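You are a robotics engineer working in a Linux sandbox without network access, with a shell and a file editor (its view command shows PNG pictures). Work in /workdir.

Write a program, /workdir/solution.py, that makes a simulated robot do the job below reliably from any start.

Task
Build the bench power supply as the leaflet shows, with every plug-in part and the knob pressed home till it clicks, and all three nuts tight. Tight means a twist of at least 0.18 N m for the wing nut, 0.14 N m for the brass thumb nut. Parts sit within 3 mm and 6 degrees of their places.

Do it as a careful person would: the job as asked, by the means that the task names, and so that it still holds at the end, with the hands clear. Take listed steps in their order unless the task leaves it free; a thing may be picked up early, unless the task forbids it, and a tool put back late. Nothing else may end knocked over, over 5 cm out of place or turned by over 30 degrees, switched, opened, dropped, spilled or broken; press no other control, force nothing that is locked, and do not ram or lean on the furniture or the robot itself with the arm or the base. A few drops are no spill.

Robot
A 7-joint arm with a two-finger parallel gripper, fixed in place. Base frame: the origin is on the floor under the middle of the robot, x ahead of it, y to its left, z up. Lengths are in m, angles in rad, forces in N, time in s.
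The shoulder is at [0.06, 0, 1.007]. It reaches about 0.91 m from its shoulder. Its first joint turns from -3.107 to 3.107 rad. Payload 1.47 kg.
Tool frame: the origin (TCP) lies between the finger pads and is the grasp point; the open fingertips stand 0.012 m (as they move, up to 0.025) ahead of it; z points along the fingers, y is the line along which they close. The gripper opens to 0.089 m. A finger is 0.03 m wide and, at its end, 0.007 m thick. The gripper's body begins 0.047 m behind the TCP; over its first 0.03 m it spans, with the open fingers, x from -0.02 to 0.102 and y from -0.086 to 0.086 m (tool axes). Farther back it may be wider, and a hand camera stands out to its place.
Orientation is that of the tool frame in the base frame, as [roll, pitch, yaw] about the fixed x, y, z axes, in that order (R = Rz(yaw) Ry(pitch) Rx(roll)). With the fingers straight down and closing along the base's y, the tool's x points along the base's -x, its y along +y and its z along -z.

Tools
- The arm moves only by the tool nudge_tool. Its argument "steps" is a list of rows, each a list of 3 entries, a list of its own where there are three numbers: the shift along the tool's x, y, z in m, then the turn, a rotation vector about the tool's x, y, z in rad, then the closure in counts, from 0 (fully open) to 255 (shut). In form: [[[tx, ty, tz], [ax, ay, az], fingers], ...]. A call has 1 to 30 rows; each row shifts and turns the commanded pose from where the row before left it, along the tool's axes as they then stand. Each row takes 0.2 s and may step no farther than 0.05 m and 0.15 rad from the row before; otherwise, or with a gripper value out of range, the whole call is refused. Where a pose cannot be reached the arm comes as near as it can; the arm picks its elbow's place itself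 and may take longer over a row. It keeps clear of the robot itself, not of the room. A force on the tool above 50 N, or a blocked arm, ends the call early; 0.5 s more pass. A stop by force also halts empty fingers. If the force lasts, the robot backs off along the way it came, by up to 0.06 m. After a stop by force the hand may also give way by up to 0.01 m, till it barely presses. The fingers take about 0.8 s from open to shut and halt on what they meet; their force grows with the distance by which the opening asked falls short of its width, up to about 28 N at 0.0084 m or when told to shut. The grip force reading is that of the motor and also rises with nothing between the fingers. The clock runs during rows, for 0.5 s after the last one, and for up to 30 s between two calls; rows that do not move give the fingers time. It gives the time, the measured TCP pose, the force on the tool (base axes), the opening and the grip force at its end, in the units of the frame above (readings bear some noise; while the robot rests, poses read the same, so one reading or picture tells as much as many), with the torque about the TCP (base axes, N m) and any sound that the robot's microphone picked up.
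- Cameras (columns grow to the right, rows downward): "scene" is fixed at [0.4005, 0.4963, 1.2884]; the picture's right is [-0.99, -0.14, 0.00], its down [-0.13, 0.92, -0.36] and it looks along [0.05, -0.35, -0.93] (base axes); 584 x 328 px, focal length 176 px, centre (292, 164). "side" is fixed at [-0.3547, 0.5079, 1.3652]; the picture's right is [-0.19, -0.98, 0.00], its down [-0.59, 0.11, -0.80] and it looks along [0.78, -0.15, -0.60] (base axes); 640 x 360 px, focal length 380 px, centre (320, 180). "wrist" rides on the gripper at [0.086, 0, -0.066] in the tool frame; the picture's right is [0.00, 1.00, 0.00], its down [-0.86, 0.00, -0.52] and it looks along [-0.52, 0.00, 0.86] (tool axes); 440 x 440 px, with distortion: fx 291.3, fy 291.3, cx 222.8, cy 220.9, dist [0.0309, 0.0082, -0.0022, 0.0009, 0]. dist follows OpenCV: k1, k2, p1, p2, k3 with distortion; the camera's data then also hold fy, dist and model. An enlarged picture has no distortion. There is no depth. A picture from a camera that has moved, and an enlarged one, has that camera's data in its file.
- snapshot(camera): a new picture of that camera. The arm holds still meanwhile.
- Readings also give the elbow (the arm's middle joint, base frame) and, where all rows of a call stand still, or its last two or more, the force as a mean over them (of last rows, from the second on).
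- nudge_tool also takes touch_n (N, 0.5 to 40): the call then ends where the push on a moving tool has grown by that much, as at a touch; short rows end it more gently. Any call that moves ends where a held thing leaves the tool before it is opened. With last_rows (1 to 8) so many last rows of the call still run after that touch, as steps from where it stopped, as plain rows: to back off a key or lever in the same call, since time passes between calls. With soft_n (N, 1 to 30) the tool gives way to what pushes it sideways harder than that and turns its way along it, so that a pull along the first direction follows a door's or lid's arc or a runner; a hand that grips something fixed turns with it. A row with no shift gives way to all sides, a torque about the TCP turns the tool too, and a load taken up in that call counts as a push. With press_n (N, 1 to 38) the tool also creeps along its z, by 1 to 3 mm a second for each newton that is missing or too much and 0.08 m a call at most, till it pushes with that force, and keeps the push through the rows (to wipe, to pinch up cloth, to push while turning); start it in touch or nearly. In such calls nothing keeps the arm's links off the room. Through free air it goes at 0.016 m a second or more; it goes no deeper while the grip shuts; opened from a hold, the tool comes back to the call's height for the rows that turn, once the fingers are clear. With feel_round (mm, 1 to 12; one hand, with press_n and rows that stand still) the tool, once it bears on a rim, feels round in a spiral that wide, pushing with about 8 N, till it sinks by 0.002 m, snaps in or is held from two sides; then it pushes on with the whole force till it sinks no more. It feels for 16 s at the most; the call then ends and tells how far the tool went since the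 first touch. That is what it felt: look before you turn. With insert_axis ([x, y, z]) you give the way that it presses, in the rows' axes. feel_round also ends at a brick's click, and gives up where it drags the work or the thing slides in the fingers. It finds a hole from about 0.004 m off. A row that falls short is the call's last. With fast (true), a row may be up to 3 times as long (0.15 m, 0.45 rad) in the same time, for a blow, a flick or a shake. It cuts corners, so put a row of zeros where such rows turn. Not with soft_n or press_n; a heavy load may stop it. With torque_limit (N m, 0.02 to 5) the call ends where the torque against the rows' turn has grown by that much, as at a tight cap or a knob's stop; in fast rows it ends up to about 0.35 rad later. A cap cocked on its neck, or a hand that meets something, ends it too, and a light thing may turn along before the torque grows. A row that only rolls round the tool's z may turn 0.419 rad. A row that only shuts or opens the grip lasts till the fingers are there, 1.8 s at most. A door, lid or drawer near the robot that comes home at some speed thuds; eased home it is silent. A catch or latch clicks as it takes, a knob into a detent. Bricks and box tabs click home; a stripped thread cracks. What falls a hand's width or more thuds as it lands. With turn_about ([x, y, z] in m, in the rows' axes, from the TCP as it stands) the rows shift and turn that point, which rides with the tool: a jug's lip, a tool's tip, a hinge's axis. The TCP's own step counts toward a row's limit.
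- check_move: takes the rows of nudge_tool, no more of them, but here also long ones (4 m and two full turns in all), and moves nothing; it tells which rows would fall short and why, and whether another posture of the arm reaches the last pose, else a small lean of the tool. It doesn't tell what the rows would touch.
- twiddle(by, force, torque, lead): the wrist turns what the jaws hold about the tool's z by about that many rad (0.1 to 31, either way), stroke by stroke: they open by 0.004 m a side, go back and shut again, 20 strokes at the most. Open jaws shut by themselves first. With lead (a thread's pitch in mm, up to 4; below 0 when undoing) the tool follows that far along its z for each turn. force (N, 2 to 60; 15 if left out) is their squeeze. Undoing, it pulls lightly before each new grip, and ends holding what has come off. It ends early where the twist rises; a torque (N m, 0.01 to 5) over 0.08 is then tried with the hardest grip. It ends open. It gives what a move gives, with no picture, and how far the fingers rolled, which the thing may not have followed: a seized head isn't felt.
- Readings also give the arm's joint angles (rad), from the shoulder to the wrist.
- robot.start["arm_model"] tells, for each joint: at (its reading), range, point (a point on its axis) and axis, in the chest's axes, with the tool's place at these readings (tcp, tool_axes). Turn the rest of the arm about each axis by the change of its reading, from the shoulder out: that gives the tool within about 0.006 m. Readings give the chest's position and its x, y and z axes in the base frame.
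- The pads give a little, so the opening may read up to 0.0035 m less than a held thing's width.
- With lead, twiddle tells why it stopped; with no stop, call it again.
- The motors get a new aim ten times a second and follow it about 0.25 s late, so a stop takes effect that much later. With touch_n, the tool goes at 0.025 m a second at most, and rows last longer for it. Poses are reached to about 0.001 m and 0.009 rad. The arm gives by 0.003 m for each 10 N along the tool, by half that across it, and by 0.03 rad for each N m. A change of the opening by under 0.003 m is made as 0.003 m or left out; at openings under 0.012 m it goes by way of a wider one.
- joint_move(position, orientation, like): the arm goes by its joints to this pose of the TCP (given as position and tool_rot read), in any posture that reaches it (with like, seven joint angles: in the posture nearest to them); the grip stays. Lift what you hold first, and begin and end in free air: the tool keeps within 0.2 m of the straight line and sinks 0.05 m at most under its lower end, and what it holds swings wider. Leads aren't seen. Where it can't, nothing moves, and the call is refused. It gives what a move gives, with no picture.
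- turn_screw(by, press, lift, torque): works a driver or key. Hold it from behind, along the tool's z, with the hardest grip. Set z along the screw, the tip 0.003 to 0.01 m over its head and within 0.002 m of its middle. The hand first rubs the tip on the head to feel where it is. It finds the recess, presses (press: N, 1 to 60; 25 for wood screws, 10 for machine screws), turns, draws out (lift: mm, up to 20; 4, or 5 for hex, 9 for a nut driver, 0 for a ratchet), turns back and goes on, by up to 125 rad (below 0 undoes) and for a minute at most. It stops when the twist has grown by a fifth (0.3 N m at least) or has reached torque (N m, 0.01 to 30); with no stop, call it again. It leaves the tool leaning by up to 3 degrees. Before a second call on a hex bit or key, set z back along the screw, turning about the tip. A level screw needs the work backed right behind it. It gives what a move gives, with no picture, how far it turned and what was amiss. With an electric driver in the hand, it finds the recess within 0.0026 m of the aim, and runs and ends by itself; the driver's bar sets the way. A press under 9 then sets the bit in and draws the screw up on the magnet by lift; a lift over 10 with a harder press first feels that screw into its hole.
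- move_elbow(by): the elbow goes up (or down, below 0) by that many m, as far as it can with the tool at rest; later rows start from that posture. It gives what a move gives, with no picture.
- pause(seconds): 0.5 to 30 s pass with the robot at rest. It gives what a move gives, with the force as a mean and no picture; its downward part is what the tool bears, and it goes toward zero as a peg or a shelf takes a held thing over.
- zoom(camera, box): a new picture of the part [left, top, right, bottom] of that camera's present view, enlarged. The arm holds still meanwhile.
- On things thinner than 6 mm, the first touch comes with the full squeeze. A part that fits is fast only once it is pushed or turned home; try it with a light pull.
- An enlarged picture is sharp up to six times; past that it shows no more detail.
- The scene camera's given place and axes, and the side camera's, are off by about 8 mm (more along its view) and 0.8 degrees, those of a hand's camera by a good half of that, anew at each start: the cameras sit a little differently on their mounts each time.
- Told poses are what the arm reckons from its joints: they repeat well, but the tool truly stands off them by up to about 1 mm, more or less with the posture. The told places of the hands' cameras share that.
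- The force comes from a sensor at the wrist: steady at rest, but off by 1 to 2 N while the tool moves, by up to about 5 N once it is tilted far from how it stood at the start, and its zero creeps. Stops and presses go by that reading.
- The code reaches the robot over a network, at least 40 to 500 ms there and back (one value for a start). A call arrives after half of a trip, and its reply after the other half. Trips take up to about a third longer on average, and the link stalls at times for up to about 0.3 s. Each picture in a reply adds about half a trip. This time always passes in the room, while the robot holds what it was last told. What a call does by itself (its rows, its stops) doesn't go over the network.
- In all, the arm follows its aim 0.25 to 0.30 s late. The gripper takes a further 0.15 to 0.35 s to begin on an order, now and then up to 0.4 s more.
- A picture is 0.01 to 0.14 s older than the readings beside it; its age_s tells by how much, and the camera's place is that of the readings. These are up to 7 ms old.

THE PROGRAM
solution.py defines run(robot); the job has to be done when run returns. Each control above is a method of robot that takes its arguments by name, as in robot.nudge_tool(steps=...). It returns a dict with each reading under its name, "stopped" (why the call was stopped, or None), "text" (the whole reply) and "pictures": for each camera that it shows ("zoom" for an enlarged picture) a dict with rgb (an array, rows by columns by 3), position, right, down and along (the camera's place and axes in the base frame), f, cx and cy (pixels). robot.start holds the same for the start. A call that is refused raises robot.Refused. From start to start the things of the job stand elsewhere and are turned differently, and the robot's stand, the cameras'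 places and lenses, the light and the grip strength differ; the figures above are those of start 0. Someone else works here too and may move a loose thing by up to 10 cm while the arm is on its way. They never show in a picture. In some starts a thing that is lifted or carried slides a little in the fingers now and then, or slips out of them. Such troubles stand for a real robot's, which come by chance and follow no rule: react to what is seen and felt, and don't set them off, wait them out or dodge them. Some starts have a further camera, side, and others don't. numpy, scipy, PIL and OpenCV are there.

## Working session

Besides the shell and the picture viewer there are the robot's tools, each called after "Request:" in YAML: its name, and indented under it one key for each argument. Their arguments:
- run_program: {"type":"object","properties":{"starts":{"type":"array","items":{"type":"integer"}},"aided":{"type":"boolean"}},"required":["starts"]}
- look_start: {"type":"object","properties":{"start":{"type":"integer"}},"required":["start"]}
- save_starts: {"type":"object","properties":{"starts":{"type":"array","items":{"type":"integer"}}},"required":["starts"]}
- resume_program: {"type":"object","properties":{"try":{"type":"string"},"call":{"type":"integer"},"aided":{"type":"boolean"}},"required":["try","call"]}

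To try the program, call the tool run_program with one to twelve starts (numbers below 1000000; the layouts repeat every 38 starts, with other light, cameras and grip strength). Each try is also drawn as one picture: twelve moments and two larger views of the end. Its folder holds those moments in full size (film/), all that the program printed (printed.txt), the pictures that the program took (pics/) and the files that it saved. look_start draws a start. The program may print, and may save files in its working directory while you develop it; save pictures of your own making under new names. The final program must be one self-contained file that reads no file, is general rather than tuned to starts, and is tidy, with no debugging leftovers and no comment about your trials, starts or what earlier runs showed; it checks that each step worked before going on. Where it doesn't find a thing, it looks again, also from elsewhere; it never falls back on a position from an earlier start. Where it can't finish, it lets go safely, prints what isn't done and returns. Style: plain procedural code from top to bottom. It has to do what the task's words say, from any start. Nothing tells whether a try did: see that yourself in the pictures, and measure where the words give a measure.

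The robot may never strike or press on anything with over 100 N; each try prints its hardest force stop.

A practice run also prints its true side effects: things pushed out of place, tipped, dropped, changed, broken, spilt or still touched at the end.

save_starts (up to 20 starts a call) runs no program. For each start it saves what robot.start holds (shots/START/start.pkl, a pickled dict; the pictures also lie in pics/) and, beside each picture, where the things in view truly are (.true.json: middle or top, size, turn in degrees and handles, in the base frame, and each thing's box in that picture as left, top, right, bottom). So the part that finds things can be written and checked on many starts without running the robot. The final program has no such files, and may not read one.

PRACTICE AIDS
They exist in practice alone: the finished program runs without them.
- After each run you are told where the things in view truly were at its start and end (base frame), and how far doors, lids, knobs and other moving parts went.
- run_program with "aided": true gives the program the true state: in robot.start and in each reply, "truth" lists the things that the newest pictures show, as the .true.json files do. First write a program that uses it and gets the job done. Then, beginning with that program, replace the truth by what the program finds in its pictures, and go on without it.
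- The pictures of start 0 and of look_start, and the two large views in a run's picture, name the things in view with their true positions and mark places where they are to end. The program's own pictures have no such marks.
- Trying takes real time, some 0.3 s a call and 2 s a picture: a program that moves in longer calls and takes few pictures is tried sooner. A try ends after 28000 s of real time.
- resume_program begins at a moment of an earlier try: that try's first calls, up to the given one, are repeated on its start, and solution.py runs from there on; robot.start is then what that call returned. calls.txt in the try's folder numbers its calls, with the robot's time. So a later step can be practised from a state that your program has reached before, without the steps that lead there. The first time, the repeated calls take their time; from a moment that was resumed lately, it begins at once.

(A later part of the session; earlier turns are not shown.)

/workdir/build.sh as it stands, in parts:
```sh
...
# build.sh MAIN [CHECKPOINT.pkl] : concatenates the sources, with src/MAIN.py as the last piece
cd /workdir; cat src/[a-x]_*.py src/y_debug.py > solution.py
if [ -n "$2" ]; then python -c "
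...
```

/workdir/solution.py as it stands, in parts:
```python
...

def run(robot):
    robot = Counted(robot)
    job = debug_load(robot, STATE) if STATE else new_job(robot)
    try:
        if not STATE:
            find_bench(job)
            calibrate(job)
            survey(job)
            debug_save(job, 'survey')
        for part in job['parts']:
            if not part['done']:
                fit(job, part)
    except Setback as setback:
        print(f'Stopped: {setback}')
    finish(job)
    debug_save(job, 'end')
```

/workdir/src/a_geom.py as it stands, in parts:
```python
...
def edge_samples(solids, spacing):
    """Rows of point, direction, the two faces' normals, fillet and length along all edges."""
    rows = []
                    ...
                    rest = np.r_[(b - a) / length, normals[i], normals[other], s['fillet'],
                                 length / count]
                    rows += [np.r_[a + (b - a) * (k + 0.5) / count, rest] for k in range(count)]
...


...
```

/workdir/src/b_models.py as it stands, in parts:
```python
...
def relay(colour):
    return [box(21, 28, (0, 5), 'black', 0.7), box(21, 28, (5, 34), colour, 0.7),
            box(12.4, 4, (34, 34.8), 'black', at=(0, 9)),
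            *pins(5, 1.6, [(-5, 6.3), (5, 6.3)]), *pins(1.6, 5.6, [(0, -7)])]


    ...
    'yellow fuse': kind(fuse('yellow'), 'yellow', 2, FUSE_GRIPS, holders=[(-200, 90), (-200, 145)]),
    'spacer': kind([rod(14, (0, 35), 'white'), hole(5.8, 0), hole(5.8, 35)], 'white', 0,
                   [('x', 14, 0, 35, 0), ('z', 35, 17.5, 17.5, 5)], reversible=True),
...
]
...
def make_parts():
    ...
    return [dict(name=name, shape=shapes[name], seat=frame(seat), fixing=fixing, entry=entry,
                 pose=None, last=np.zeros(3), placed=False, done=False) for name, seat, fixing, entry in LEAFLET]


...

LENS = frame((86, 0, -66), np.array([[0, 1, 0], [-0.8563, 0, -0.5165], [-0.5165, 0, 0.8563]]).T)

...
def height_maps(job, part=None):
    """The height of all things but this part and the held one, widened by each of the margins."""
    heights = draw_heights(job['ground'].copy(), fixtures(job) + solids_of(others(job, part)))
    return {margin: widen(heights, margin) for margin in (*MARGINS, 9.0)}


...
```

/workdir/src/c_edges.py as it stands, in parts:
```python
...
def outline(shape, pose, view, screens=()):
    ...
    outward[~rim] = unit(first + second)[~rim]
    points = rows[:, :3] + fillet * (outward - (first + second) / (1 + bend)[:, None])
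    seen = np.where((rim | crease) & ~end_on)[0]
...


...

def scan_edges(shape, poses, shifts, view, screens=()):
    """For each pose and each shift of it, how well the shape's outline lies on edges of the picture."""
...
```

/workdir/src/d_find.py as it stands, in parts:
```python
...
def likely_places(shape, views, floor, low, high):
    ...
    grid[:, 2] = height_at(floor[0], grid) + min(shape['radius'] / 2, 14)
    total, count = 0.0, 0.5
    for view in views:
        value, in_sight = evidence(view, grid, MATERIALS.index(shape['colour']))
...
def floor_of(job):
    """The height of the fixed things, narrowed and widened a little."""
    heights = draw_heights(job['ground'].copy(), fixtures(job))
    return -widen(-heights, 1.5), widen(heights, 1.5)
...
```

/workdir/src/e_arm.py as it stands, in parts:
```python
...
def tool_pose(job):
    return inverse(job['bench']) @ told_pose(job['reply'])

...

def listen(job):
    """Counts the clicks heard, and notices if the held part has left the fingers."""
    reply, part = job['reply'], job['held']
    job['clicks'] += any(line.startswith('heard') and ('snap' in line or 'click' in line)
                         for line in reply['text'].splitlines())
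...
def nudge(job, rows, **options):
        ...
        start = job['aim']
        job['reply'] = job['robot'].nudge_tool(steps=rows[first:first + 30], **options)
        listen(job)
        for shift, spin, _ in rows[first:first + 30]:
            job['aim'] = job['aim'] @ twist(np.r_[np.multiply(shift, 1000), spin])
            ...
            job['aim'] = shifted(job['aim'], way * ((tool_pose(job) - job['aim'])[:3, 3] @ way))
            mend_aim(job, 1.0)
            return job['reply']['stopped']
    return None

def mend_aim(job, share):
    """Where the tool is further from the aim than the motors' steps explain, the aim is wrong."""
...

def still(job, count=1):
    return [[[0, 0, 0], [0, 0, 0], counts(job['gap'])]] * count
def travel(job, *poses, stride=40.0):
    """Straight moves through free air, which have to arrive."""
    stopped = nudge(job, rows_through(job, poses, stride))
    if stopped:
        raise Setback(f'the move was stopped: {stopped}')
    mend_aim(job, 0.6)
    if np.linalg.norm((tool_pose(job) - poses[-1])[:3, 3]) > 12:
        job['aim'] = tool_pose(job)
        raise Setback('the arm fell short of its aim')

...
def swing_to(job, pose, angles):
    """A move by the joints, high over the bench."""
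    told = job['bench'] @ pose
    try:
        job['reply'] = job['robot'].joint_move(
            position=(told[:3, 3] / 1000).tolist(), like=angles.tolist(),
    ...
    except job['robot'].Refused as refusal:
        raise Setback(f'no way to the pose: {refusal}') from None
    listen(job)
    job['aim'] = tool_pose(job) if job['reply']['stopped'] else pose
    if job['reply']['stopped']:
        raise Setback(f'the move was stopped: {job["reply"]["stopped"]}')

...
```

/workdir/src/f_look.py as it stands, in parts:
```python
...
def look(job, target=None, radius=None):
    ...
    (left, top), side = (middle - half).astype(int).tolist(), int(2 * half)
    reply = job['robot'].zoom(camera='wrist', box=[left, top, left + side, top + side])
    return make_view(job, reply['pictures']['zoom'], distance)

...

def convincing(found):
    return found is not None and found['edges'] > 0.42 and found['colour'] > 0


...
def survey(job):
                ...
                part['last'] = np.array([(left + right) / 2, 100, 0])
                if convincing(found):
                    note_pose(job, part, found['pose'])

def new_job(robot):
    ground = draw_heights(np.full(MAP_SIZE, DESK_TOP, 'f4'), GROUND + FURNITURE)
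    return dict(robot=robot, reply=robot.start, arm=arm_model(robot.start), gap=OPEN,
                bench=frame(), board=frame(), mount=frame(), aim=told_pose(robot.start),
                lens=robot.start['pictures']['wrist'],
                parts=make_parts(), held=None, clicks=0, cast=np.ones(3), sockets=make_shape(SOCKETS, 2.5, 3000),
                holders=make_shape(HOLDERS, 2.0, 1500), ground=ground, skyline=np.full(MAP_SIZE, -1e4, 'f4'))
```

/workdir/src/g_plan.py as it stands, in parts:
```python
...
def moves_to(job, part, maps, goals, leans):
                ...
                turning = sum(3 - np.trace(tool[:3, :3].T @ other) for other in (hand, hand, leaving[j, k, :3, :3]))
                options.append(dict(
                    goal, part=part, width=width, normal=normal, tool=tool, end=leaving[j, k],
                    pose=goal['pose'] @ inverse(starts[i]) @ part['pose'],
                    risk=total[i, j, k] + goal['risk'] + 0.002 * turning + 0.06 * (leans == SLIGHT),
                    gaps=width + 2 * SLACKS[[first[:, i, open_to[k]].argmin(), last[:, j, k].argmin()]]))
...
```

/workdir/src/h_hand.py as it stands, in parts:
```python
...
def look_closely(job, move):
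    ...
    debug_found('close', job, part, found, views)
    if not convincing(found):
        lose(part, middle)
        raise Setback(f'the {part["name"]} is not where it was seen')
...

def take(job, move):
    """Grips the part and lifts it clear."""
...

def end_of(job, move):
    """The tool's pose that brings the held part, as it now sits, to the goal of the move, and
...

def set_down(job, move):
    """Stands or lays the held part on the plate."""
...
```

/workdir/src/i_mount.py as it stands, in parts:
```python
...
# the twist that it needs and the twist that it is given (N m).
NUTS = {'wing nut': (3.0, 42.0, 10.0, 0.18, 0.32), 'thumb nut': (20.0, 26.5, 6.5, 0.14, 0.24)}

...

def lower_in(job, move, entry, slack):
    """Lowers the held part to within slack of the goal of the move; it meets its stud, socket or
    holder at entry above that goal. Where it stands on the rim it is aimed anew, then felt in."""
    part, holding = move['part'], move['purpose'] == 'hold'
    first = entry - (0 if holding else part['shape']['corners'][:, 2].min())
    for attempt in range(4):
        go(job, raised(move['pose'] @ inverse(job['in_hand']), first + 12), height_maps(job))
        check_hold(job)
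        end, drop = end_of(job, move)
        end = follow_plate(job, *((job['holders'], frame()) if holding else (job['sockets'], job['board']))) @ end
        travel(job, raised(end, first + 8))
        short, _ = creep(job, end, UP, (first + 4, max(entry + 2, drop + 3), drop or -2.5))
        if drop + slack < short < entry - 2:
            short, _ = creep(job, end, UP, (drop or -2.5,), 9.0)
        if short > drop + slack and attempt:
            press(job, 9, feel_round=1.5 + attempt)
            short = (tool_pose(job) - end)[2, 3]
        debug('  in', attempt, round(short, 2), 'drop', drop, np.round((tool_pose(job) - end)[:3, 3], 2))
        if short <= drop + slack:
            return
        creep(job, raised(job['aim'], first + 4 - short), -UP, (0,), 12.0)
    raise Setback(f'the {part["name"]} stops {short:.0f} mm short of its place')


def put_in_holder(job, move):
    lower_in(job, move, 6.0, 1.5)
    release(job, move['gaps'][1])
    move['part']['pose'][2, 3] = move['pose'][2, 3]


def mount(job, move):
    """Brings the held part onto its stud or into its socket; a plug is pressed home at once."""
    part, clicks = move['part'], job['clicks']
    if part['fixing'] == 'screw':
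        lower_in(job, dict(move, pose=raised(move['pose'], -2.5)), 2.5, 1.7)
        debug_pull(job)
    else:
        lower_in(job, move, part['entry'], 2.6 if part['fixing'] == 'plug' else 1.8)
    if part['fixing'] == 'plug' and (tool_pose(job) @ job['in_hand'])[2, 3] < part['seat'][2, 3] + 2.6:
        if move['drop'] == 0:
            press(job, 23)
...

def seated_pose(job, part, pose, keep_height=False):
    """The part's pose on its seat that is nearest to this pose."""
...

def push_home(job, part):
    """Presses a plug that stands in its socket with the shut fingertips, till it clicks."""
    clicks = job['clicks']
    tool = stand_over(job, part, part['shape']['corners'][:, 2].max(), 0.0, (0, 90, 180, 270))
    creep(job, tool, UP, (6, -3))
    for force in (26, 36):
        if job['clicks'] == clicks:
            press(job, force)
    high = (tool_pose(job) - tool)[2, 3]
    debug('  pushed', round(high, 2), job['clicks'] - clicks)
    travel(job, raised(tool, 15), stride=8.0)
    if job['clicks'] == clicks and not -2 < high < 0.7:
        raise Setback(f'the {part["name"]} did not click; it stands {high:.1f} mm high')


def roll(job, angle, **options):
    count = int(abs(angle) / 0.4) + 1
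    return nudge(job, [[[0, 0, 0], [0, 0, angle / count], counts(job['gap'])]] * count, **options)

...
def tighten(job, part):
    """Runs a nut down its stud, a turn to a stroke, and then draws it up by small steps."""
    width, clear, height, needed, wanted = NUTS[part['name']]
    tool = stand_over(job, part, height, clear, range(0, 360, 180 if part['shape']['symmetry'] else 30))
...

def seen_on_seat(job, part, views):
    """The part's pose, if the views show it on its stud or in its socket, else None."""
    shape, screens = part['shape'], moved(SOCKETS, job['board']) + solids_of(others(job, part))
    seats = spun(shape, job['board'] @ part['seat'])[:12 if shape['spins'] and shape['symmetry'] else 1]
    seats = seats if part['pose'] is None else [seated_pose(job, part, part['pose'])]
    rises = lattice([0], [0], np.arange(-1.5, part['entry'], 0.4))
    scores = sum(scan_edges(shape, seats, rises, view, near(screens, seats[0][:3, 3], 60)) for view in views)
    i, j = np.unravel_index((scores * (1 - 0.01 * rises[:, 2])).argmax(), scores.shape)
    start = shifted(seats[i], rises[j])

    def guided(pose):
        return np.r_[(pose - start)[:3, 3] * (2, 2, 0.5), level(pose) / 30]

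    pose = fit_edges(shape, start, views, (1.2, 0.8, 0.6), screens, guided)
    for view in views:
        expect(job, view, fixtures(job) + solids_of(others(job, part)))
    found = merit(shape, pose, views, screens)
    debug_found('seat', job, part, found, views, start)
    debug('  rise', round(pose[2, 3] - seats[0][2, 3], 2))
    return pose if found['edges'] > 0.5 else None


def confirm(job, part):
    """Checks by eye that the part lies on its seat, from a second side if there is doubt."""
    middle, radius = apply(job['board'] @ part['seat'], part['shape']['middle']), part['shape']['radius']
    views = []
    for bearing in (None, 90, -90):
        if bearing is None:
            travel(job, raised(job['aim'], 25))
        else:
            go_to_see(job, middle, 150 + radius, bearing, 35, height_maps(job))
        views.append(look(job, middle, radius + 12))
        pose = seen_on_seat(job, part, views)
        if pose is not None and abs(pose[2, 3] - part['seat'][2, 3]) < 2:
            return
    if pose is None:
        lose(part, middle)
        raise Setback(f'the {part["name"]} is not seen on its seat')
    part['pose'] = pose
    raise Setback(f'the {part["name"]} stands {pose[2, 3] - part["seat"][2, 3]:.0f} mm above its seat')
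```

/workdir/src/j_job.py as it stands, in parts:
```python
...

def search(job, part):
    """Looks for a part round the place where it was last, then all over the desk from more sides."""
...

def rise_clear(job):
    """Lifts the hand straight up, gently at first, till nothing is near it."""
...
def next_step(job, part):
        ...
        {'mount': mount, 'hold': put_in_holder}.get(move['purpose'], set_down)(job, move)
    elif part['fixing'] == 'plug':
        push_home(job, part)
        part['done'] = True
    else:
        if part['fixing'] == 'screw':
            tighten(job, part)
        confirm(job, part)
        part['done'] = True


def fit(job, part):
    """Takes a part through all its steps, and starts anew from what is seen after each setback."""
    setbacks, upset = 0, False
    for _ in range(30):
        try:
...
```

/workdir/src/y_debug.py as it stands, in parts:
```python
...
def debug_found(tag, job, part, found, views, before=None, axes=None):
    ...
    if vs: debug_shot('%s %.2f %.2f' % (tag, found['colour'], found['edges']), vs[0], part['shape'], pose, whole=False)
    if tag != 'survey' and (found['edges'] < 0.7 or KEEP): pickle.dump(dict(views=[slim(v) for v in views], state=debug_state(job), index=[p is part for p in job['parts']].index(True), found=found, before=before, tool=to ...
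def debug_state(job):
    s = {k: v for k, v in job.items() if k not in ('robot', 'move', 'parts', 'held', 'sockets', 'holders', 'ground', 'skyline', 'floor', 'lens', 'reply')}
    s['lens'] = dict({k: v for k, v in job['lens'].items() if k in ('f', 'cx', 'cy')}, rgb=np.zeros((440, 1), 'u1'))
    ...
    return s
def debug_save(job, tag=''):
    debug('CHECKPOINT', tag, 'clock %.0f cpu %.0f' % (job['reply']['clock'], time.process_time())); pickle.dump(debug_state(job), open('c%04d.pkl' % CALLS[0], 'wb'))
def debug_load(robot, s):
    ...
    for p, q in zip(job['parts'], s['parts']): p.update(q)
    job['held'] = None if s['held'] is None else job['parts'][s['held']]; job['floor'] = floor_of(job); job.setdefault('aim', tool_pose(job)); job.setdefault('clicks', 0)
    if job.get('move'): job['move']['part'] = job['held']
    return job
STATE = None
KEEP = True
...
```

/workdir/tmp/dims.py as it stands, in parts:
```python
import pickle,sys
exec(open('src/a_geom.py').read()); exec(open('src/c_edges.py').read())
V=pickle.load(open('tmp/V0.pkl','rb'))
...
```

```bash
cd /workdir && cp -r src tmp/src_023
python - <<'E'
import re
def sub(f,a,b,n=1):
    s=open('src/'+f).read(); assert s.count(a)>=1,(f,a); 
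    assert n!=1 or s.count(a)==1,(f,a,s.count(a)); open('src/'+f,'w').write(s.replace(a,b))
# geometry: learned offsets of the edges
sub('a_geom.py','''    """Rows of point, direction, the two faces' normals, fillet and length along all edges."""''','''    """Rows of point, direction, the two faces' normals, fillet, length and offset along all edges."""''')
sub('a_geom.py','length / count]','length / count, 0, 0, 0]')
sub('c_edges.py','points = rows[:, :3] + fillet *','points = rows[:, :3] + rows[:, 14:17] + fillet *')
sub('c_edges.py','''def scan_edges(''','''def as_seen(shape, pose, view):
    """The shape with its edges moved to where the view shows them; faint ones count for less."""
    match, rows = match_edges(shape, pose, view, 0.6, view['screens']), shape['edges'].copy()
    clear = match['strength'] > 0.3
    depth = project(view, apply(pose, match['points']))[1]
    offsets = -misfit(match, pose) * match['scale'] * depth / view['f'] * clear
    rows[match['seen'], 14:17] += offsets[:, None] * match['across'] @ view['camera'][:3, :2].T @ pose[:3, :3]
    rows[match['seen'][~clear], 13] *= 0.3
    return dict(shape, edges=rows)


def scan_edges(''')
sub('b_models.py',"[box(21, 28, (0, 5), 'black', 0.7), box(21, 28, (5, 34), colour, 0.7),","[box(21, 28, (0, 5), 'black', 0.8), box(21, 28, (5, 34), colour, 1.0),")
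sub('b_models.py',"[(-5, 6.3), (5, 6.3)]","[(-5, 7), (5, 7)]")
sub('b_models.py',"[rod(14, (0, 35), 'white'),","[rod(14, (0, 35), 'white', 0.7),")
sub('b_models.py',"LENS = frame((86, 0, -66),","LENS = frame((86.45, 0, -66.25),")
sub('b_models.py','''                 pose=None, last=np.zeros(3), placed=False, done=False) for name, seat, fixing, entry in LEAFLET]''','''                 pose=None, last=np.zeros(3), failed=[], placed=False, done=False)
            for name, seat, fixing, entry in LEAFLET]''')
sub('b_models.py',"fixtures(job) + solids_of(others(job, part)))\n    return {margin","fixtures(job) + solids_of(others(job, part)) + job['felt'])\n    return {margin")
# arm
sub('e_arm.py',"return inverse(job['bench']) @ told_pose(job['reply'])","return inverse(job['bench']) @ job['tool']")
sub('e_arm.py','''def listen(job):
    """Counts the clicks heard, and notices if the held part has left the fingers."""
    reply, part = job['reply'], job['held']
''','''def listen(job, reply):
    """Takes in the readings, counts the clicks, and notices if the held part has left the fingers."""
    part = job['held']
    job.update(reply=reply, tool=shifted(told_pose(reply), job['offset']))
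''')
sub('e_arm.py','''        job['reply'] = job['robot'].nudge_tool(steps=rows[first:first + 30], **options)
        listen(job)
''','''        listen(job, job['robot'].nudge_tool(steps=rows[first:first + 30], **options))
''')
sub('e_arm.py','''            mend_aim(job, 1.0)
            return job['reply']['stopped']''','''            mend_aim(job, 0.0 if 'now the measured' in (job['reply']['stopped'] or '') else 2.0)
            return job['reply']['stopped']''')
s=open('src/e_arm.py').read()
a=s.index('def mend_aim'); b=s.index('def still')
s=s[:a]+'''def mend_aim(job, play=0.65):
    """The motors follow the aim in steps of 1 mm along the base's axes and of half a degree. Where
    the tool is further from the aim than that explains, the aim is brought nearer to it."""
    axes, error = job['bench'][:3, :3], inverse(job['aim']) @ tool_pose(job)
    shift, spin = axes @ (tool_pose(job) - job['aim'])[:3, 3], rotation_vector(error)
    shift = np.where(np.abs(shift) > play, shift - 0.4 * play * np.sign(shift), 0)
    spin *= max(0, 1 - 0.005 / np.linalg.norm(spin)) if np.linalg.norm(spin) > 0.0075 else 0
    job['aim'] = shifted(job['aim'], shift @ axes) @ twist(np.r_[0, 0, 0, spin])


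'''+s[b:]
open('src/e_arm.py','w').write(s)
sub('e_arm.py',"stopped = nudge(job, rows_through(job, poses, stride))","stopped = nudge(job, rows_through(job, poses, stride) + still(job))")
sub('e_arm.py',"    mend_aim(job, 0.6)\n    if np.linalg.norm((tool_pose(job) - poses[-1])[:3, 3]) > 12:\n        job['aim'] = tool_pose(job)\n","    mend_aim(job, 1.2)\n    if np.linalg.norm((tool_pose(job) - poses[-1])[:3, 3]) > 12:\n")
sub('e_arm.py',"    told = job['bench'] @ pose\n","    told = shifted(job['bench'] @ pose, -job['offset'])\n")
sub('e_arm.py',"        job['reply'] = job['robot'].joint_move(","        reply = job['robot'].joint_move(")
sub('e_arm.py',"from None\n    listen(job)","from None\n    listen(job, reply)")
sub('e_arm.py','''    job['aim'] = tool_pose(job) if job['reply']['stopped'] else pose
    if job['reply']['stopped']:
        raise Setback(f'the move was stopped: {job["reply"]["stopped"]}')''','''    job['aim'] = tool_pose(job) if reply['stopped'] else pose
    if reply['stopped']:
        raise Setback(f'the move was stopped: {reply["stopped"]}')''')
# looking
sub('f_look.py','''    reply = job['robot'].zoom(camera='wrist', box=[left, top, left + side, top + side])
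    return make_view(job, reply['pictures']['zoom'], distance)''','''    picture = job['robot'].zoom(camera='wrist', box=[left, top, left + side, top + side])['pictures']['zoom']
    job['tool'] = shifted(job['tool'], np.array(picture['position']) * 1000 - apply(job['tool'], LENS[:3, 3]))
    return make_view(job, picture, distance)''')
sub('f_look.py','''def convincing(found):
    return found is not None and found['edges'] > 0.42 and found['colour'] > 0
''','''def convincing(job, part, found, edges=0.45):
    """Whether what was found has the part's edges and colours, and is not in the place of another."""
    if found is None or found['edges'] < edges or found['colour'] < -0.1:
        return False
    points = apply(found['pose'], part['shape']['body'])
    return inside(near(solids_of(others(job, part)), points.mean(0), 100), points, -1.0).mean() < 0.1
''')
sub('f_look.py',"if convincing(found):","if convincing(job, part, found):")
s=open('src/f_look.py').read()
a=s.index('def new_job')
s=s[:a]+'''def new_job(robot):
    """All that is known about the job. The told places of the tool and of its camera differ by an
    offset; the camera's are the ones used."""
    ground = draw_heights(np.full(MAP_SIZE, DESK_TOP, 'f4'), GROUND + FURNITURE)
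    lens, told = robot.start['pictures']['wrist'], told_pose(robot.start)
    offset = np.array(lens['position']) * 1000 - apply(told, LENS[:3, 3])
    return dict(robot=robot, reply=robot.start, arm=arm_model(robot.start), lens=lens, offset=offset,
                tool=shifted(told, offset), aim=shifted(told, offset), gap=OPEN, held=None, clicks=0,
                bench=frame(), board=frame(), mount=frame(), cast=np.ones(3), parts=make_parts(),
                sockets=make_shape(SOCKETS, 2.5, 3000), holders=make_shape(HOLDERS, 2.0, 1500),
                ground=ground, skyline=np.full(MAP_SIZE, -1e4, 'f4'), felt=[])
'''
open('src/f_look.py','w').write(s)
sub('d_find.py','''    """The height of the fixed things, narrowed and widened a little."""
    heights = draw_heights(job['ground'].copy(), fixtures(job))''','''    """The height of the fixed things and the fitted parts, narrowed and widened a little."""
    heights = draw_heights(job['ground'].copy(), fixtures(job) + solids_of(p for p in job['parts'] if p['done']))''')
sub('d_find.py',"    total, count = 0.0, 0.5\n","    total, count = np.zeros(len(grid)), 0.5\n")
sub('g_plan.py',"                options.append(dict(","                tried = sum(np.sum(tool[:3, :3] * axes) > 2.85 for axes in part['failed'])\n                options.append(dict(")
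sub('g_plan.py',"0.002 * turning + 0.06 * (leans == SLIGHT),","0.002 * turning + 0.06 * (leans == SLIGHT) + 0.1 * tried,")
E
grep -n "job\['reply'\] =\|told_pose" src/*.py
```

```text
src/e_arm.py:13:                tool=told_pose(start))
src/e_arm.py:16:def told_pose(reply):
src/e_arm.py:84:    job.update(reply=reply, tool=shifted(told_pose(reply), job['offset']))
src/f_look.py:245:    lens, told = robot.start['pictures']['wrist'], told_pose(robot.start)
src/z_arm.py:12:        out.append((tag, cmd.copy(), np.r_[rel[:3, 3], np.degrees(rotation_vector(rel))], told_pose(job['reply']), v))
```

```bash
cd /workdir && cat > tmp/ed.py <<'E'
def sub(f,a,b,n=1):
    s=open('/workdir/src/'+f).read(); assert s.count(a)>=1,(f,a)
    assert n!=1 or s.count(a)==1,(f,a,s.count(a)); open('/workdir/src/'+f,'w').write(s.replace(a,b))
def between(f,a,b,new):
    s=open('/workdir/src/'+f).read(); i=s.index(a); j=s.index(b,i+1) if b else len(s)
    open('/workdir/src/'+f,'w').write(s[:i]+new+s[j:])
E
cd tmp && python - <<'E'
from ed import *
sub('h_hand.py',"        mend_aim(job, 0.6)\n","        mend_aim(job)\n")
sub('h_hand.py',"    if not convincing(found):\n        lose(part, middle)","    if not convincing(job, part, found, max(0.5, 0.59 - 0.03 * part['misses'])):\n        part['misses'] += 1\n        lose(part, middle)")
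sub('b_models.py',"failed=[], placed","failed=[], misses=0, placed")
between('h_hand.py','def take(','def end_of(','''def pose_in_hand(shape, before, tool, view, margin):
    """How a held shape sits between the pads, the share of its edges that agree, and whether it has
    slid. One picture tells little of its distance and pitch, so a slide has to be the better
    account of it by the margin."""
    middle = apply(before, shape['middle'])
    sight = unit(middle - LENS[:3, 3])

    def change(pose, start):
        moved_by = inverse(tool) @ pose @ inverse(start)
        return apply(moved_by, middle) - middle, rotation_vector(moved_by)

    def fitted(start, reaches, firmness):
        def between_pads(pose):
            shift, spin = change(pose, start)
            return np.r_[firmness * shift @ sight, 0.5 * shift[1], spin * (100, 15 * firmness, 100)]

        pose = fit_edges(shape, tool @ start, [view], reaches, belief=between_pads)
        return pose, edge_share(shape, pose, [view])

    def oddness(shift, spin):
        return np.linalg.norm(shift * (0.01, 0.02, 0.005), axis=-1) + 0.15 * spin

    def worth(fit):
        shift, spin = change(fit[0], before)
        return fit[1] - oddness(shift, np.linalg.norm(spin))

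    kept, share = max((fitted(before, (reach, 0.6, 0.5, 0.4), 40) for reach in (0.7, 1.5)), key=worth)
    if share < 0.96 - margin:
        slides = lattice(np.arange(-36, 37) * 0.35, np.arange(-2, 3) * 0.35, np.arange(-4, 5) * 2.5)
        slides = slides @ np.array([np.cross((0, 1, 0), sight), (0, 1, 0), sight])
        pitches = np.arange(-30, 31, 2.0)
        turned = [frame(middle, turn((0, 1, 0), pitch)) @ frame(-middle) @ before for pitch in pitches]
        scores = scan_edges(shape, tool @ turned, slides @ tool[:3, :3].T, view)
        scores = scores / max(scores.max(), 1e-6) - oddness(slides, np.radians(np.abs(pitches))[:, None])
        starts = [before]
        for _ in range(6):
            i, j = np.unravel_index(scores.argmax(), scores.shape)
            starts.append(shifted(turned[i], slides[j]))
            scores[np.ix_(np.abs(pitches - pitches[i]) < 3, np.linalg.norm(slides - slides[j], axis=1) < 1.5)] = -9
        slid = max((fitted(start, (0.8, 0.6, 0.5, 0.4), 0.7) for start in starts), key=worth)
        if worth(slid) > worth((kept, share)) + margin:
            return inverse(tool) @ slid[0], slid[1], True
    return inverse(tool) @ kept, share, False


def check_hold(job, margin=0.08):
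    """Measures how the held part sits between the pads, in case it has slid; gives the view."""
    part, before = job['held'], job['in_hand']
    view = look(job, apply(tool_pose(job) @ before, part['shape']['middle']), part['shape']['radius'] + 14)
    in_hand, edges, slid = pose_in_hand(job['likeness'], before, tool_pose(job), view, margin)
    debug_found('SLID' if slid else 'held' if margin < 0.1 else 'ref', job, part, dict(pose=tool_pose(job) @ in_hand, edges=edges, colour=0, flat=True), [view], tool_pose(job) @ before, tool_pose(job))
    if edges < 0.45:
        raise Setback(f'the {part["name"]} does not sit in the fingers as it should')
    job.update(in_hand=in_hand, slid=job['slid'] or slid)
    return view


def grip(job, move):
    """Goes down round the part and shuts the fingers; notes how the part looks between them."""
    part, normal, width = move['part'], move['normal'], move['width']
    tool, pose = move['tool'], part['pose']
    low_wing = part['name'] == 'wing nut' and abs(pose[2, 2]) < 0.7
    top = (apply(pose, part['shape']['corners']) @ normal).max()
    depth = top - (apply(tool, finger_points(width, move['gaps'][0])) @ normal).min()
    job['gap'] = move['gaps'][0]
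    travel(job, shifted(tool, normal * (depth + 12)))
    short, touched = creep(job, tool, normal, (depth + 4, 3, -6 if low_wing else 0), 3.0)
    if short > 3:
        raise Setback(f'a finger met something {short:.0f} mm short of the grasp')
    if touched and not low_wing:
        travel(job, shifted(job['aim'], normal))
    gap = set_gap(job, width - part['shape']['squeeze'])
    debug('  grip', width, gap, job['reply']['grip_force'], job['reply']['ft_force'], 'short', round(short, 2), touched)
    if not max(width - 4.5, width / 2) < gap < width + 2.5:
        raise Setback(f'the fingers closed to {gap:.0f} mm instead of {width:.0f} mm')
    job.update(held=part, move=move, likeness=part['shape'], slid=False, in_hand=inverse(tool_pose(job)) @ pose)
    job['in_hand'][1, 3] = (inverse(tool) @ pose)[1, 3]
    view = check_hold(job, 0.22)
    job['likeness'] = as_seen(part['shape'], tool_pose(job) @ job['in_hand'], view)


def take(job, move):
    """Grips the part and lifts it clear. If that fails it is left where it is, to be sought anew."""
    part = move['part']
    middle = middle_of(part)
    try:
        grip(job, move)
        if creep(job, shifted(job['aim'], move['normal'] * 14), -move['normal'], (0,), 10.0)[0] > 5:
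            raise Setback(f'the {part["name"]} does not come away')
    except Setback:
        part['failed'].append(move['tool'][:3, :3])
        lose(part, middle)
        job['held'] = None
        set_gap(job, max(move['gaps'][0], job['reply']['finger_gap'] * 1000 + 3))
        raise


''')
between('h_hand.py','def set_down(',None,'''def lay_down(job, move, end):
    """Lowers the held part till it stands on the plate, and lets go of it."""
    part = move['part']
    short, touched = creep(job, end, UP, (5, -6 if job['slid'] else -3))
    debug('  down', round(short, 2), touched)
    if short > (8 if job['slid'] else 4):
        job['felt'].append(rod(60, (0, 45), 'any', at=apply(end @ job['in_hand'], part['shape']['middle'])[:2]))
        raise Setback(f'the {part["name"]} met something {short:.0f} mm above the plate')
    release(job, move['gaps'][1])
    note_pose(job, part, part['pose'])


def set_down(job, move):
    """Stands or lays the held part on the plate."""
    go(job, raised(move['end'], 18), height_maps(job))
    check_hold(job)
    lay_down(job, move, raised(*end_of(job, move)))


def put_aside(job):
    """Lays the held part on a free spot the way it was taken up, to take it anew."""
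    part, move, maps = job['held'], job['move'], height_maps(job)
    goals = holder_goals(part, maps) if in_holder(part['pose']) else []
    goals += resting_goals(job, part, maps, [part['pose'][:3, :3]], 'shift', 0.3)
    ends = np.array([raised(goal['pose'], goal['drop']) for goal in goals]).reshape(-1, 4, 4) @ inverse(job['in_hand'])
    risks = (np.minimum(crowding(maps, ends, move['width'], SLACKS[0]), 1) + [goal['risk'] for goal in goals]
             - 0.01 * np.sum(ends[:, :3, :3] * tool_pose(job)[:3, :3], (1, 2)))
    for i in np.argsort(risks):
        if reachable(job, ends[i], {}):
            aside = dict(move, **goals[i], end=ends[i], gaps=[move['width'] + 2 * SLACKS[0]] * 2)
            if aside['purpose'] == 'hold':
                return put_in_holder(job, aside)
            go(job, raised(ends[i], 18), maps)
            return lay_down(job, aside, ends[i])
    raise Setback('there is no free spot to put it on')
''')
between('i_mount.py','def lower_in(','def seated_pose(','''def lower_in(job, move, entry, slack):
    """Lowers the held part to within slack of the goal of the move; it meets its stud, socket or
    holder at entry above that goal. Where it stands on the rim it is felt in, or aimed anew."""
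    part, holding = move['part'], move['purpose'] == 'hold'
    first = entry - (0 if holding else part['shape']['corners'][:, 2].min())
    for attempt in range(3):
        go(job, raised(move['pose'] @ inverse(job['in_hand']), first + 12), height_maps(job))
        check_hold(job)
        end, drop = end_of(job, move)
        end = follow_plate(job, *((job['holders'], frame()) if holding else (job['sockets'], job['board']))) @ end
        travel(job, raised(end, first + 8))
        short, _ = creep(job, end, UP, (first + 4, max(entry + 2, drop + 3), drop or -2.5))
        if drop + slack < short < entry + 0.5:
            short, _ = creep(job, end, UP, (drop or -2.5,), 8.0)
        if drop + slack < short < entry + 3.5:
            press(job, 9, feel_round=2.0 + attempt)
        *aside, short = (tool_pose(job) - end)[:3, 3]
        debug('  in', attempt, round(short, 2), 'drop', drop, np.round(aside, 2))
        if short <= drop + slack and np.linalg.norm(aside) < 5:
            return
        creep(job, raised(job['aim'], max(first + 4 - short, 3)), -UP, (0,), 12.0)
        if job['slid'] and attempt:
            break
    raise Setback(f'the {part["name"]} does not go into its place')


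def put_in_holder(job, move):
    lower_in(job, move, 6.0, 1.8)
    release(job, move['gaps'][1])
    move['part']['pose'][2, 3] = move['pose'][2, 3]


def mount(job, move):
    """Brings the held part onto its stud or into its socket; a plug is pressed home at once."""
    part, clicks = move['part'], job['clicks']
    if part['fixing'] == 'screw':
        lower_in(job, dict(move, pose=raised(move['pose'], -2.5)), 2.5, 1.7)
        debug_pull(job)
    else:
        lower_in(job, move, part['entry'], 4.0 if part['fixing'] == 'plug' else 2.5)
    if part['fixing'] == 'plug' and move['drop'] == 0 and job['clicks'] == clicks:
        press(job, 23)
    release(job, move['gaps'][1])
    part.update(placed=True, done=part['fixing'] == 'plug' and job['clicks'] > clicks)
    part['pose'] = seated_pose(job, part, part['pose'], part['fixing'] == 'screw')


''')
sub('i_mount.py',"'thumb nut': (20.0, 26.5, 6.5, 0.14, 0.24)","'thumb nut': (20.0, 26.5, 7.7, 0.14, 0.24)")
sub('i_mount.py',"    width, clear, height, needed, wanted = NUTS","    width, clear, height, needed, wanted = NUTS")
between('j_job.py','def search(','def rise_clear(','''def review(job, views):
    """Finds the loose parts in the views anew, as any of them may have been moved."""
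    for part in job['parts']:
        if part['pose'] is not None and not part['placed'] and len(seeing(views, middle_of(part))) > 1:
            found = find_part(job, part, views, middle_of(part)[:2] - 120, middle_of(part)[:2] + 120)
            debug_found('review', job, part, found, views)
            if convincing(job, part, found, 0.55):
                note_pose(job, part, found['pose'])
    job['felt'] = []


def search(job, part):
    """Looks for a part round the place where it was last, then all over the desk from more sides."""
    last, seat = part['last'], part['seat'][:3, 3]
    bearings = [(-90, 90), (0, 180), (-135, 45), (-45, 135)]
    bearings = bearings[len(part['failed']) % 4:] + bearings[:len(part['failed']) % 4]
    nearby = [np.clip(last * (1, 1, 0), (-330, 40, 0), (380, 170, 0))]
    for number, (zones, sides) in enumerate(zip([nearby, ZONES, ZONES, ZONES], bearings)):
        views = [view for middle in zones for view in survey_views(job, middle, sides)]
        on_seat = np.linalg.norm((last - seat)[:2]) < 30 and seen_on_seat(job, part, seeing(views, seat))
        finds = [find_part(job, part, views, *bounds) for bounds in ((last[:2] - 50, last[:2] + 50), DESK)]
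        for f in finds: debug_found('search', job, part, f, views)
        finds = [found for found in finds if convincing(job, part, found, 0.58 - 0.045 * number)]
        found = max(finds, key=lambda found: found['total'], default=None)
        if on_seat and (not found or on_seat['total'] > 0.8 * found['total']):
            part.update(pose=on_seat['pose'], placed=True)
        elif found:
            note_pose(job, part, found['pose'])
        if part['pose'] is not None:
            return review(job, views)
    raise Setback(f'the {part["name"]} is nowhere to be seen')


''')
between('i_mount.py','def seen_on_seat(',None,'''def seen_on_seat(job, part, views):
    """What merit() makes of the part on its stud or in its socket, if the views show it there."""
    shape, screens = part['shape'], moved(SOCKETS, job['board']) + solids_of(others(job, part))
    if not views:
        return None
    seats = spun(shape, job['board'] @ part['seat'])[:12 if shape['spins'] and shape['symmetry'] else 1]
    seats = seats if part['pose'] is None else [seated_pose(job, part, part['pose'])]
    rises = lattice([0], [0], np.arange(-1.5, part['entry'], 0.4))
    scores = sum(scan_edges(shape, seats, rises, view, near(screens, seats[0][:3, 3], 60)) for view in views)
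    i, j = np.unravel_index((scores * (1 - 0.01 * rises[:, 2])).argmax(), scores.shape)
    start = shifted(seats[i], rises[j])

    def guided(pose):
        return np.r_[(pose - start)[:3, 3] * (2, 2, 0.5), level(pose) / 30]

    pose = fit_edges(shape, start, views, (1.2, 0.8, 0.6), screens, guided)
    for view in views:
        expect(job, view, fixtures(job) + solids_of(others(job, part)))
    found = merit(shape, pose, views, screens)
    debug_found('seat', job, part, found, views, start)
    debug('  rise', round(pose[2, 3] - seats[0][2, 3], 2))
    return found if found['edges'] > 0.5 and found['colour'] > -0.3 else None


def confirm(job, part):
    """Checks by eye that the part lies on its seat, from more sides if there is doubt."""
    seat = job['board'] @ part['seat']
    middle, radius = apply(seat, part['shape']['middle']), part['shape']['radius']
    views = []
    for bearing in (None, 90, -90):
        if bearing is None:
            travel(job, raised(job['aim'], 25))
        else:
            go_to_see(job, middle, 150 + radius, bearing, 35, height_maps(job))
        views.append(look(job, middle, radius + 12))
        found = seen_on_seat(job, part, views)
        if found and abs(found['pose'][2, 3] - seat[2, 3]) < 2:
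            return
    if not found:
        lose(part, middle)
        raise Setback(f'the {part["name"]} is not seen on its seat')
    part['pose'] = found['pose']
    raise Setback(f'the {part["name"]} stands {part["pose"][2, 3] - seat[2, 3]:.0f} mm above its seat')
''')
sub('j_job.py',"    setbacks, upset = 0, False\n","    setbacks, upset, job['floor'] = 0, False, floor_of(job)\n")
E
```

```text
(no output)
```

```bash
cd /workdir/tmp && python - <<'E'
from ed import *
sub('i_mount.py',"    part['pose'] = found['pose']\n    raise","    part.update(pose=found['pose'], placed=part['fixing'] == 'screw')\n    raise")
between('i_mount.py','def push_home(','def roll(','''def push_home(job, part):
    """Presses a plug that stands in its socket with the shut fingertips, till it clicks."""
    clicks = job['clicks']
    tool = stand_over(job, part, part['shape']['corners'][:, 2].max(), 0.0, (0, 90, 180, 270))
    if not creep(job, tool, UP, (6, -3))[1]:
        raise Setback(f'the {part["name"]} is not felt in its socket')
    for force in (26, 36):
        if job['clicks'] == clicks:
            press(job, force)
    high = (tool_pose(job) - tool)[2, 3]
    debug('  pushed', round(high, 2), job['clicks'] - clicks)
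    travel(job, raised(tool, 15), stride=8.0)
    if job['clicks'] == clicks and high > 0.7:
        part.update(pose=raised(part['pose'], high), placed=False)
        raise Setback(f'the {part["name"]} did not click; it stands {high:.1f} mm high')


''')
sub('j_job.py','''    elif part['fixing'] == 'plug':
        push_home(job, part)
        part['done'] = True
    else:
        if part['fixing'] == 'screw':
            tighten(job, part)
        confirm(job, part)
        part['done'] = True
''','''    else:
        try:
            for step in {'plug': [push_home], 'screw': [tighten, confirm], 'slide': [confirm]}[part['fixing']]:
                step(job, part)
        except Setback:
            if part['placed']:
                lose(part, middle_of(part))
            raise
        part['done'] = True
''')
sub('i_mount.py','''    if not found:
        lose(part, middle)
        raise Setback(f'the {part["name"]} is not seen on its seat')
    part.update(pose=found['pose'], placed=part['fixing'] == 'screw')''','''    if not found:
        raise Setback(f'the {part["name"]} is not seen on its seat')
    part.update(pose=found['pose'], placed=part['fixing'] == 'screw')''')
sub('y_debug.py',"'floor', 'lens', 'reply')}","'floor', 'lens', 'reply', 'likeness')}\n    s['likeness_edges'] = job['likeness']['edges'] if job['held'] else None")
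sub('y_debug.py',"    if job.get('move'): job['move']['part'] = job['held']\n","    if job.get('move'): job['move']['part'] = job['held']\n    if job['held']: job['likeness'] = dict(job['held']['shape'], edges=s['likeness_edges']) if 'likeness_edges' in s else job['held']['shape']\n")
sub('y_debug.py',"job.setdefault('aim', tool_pose(job)); job.setdefault('clicks', 0)","job.setdefault('tool', told_pose(job['reply'])); job.setdefault('felt', []); job.setdefault('clicks', 0)")
sub('y_debug.py',"    if tag != 'survey' and (found","    if tag not in ('survey', 'review') and (found")
sub('y_debug.py',"def debug_save(job, tag=''):\n    debug('CHECKPOINT', tag, 'clock %.0f cpu %.0f' % (job['reply']['clock'], time.process_time()))","T0 = time.time()\ndef debug_save(job, tag=''):\n    debug('CHECKPOINT', tag, 'clock %.0f cpu %.0f real %.0f' % (job['reply']['clock'], time.process_time(), time.time() - T0))")
open('/workdir/src/z_dev.py','w').write('''

def run(robot):
    robot = Counted(robot)
    job = debug_load(robot, STATE) if STATE else new_job(robot)
    try:
        if not STATE:
            find_bench(job)
            calibrate(job)
            survey(job)
            debug_save(job, 'survey')
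        for number, part in enumerate(job['parts']):
            if not part['done'] and number in WANTED:
                try:
                    fit(job, part)
                except Setback as setback:
                    print(f'Skipped: {setback}')
                    let_go(job)
    except Setback as setback:
        print(f'Stopped: {setback}')
    finish(job)
    debug_save(job, 'end')
''')
E
cd .. && ./build.sh z_dev && echo "WANTED = range(14, 20)" >> solution.py && python -c "import solution" && python -m pyflakes solution.py 2>/dev/null | head
```

```text
(no output)
```

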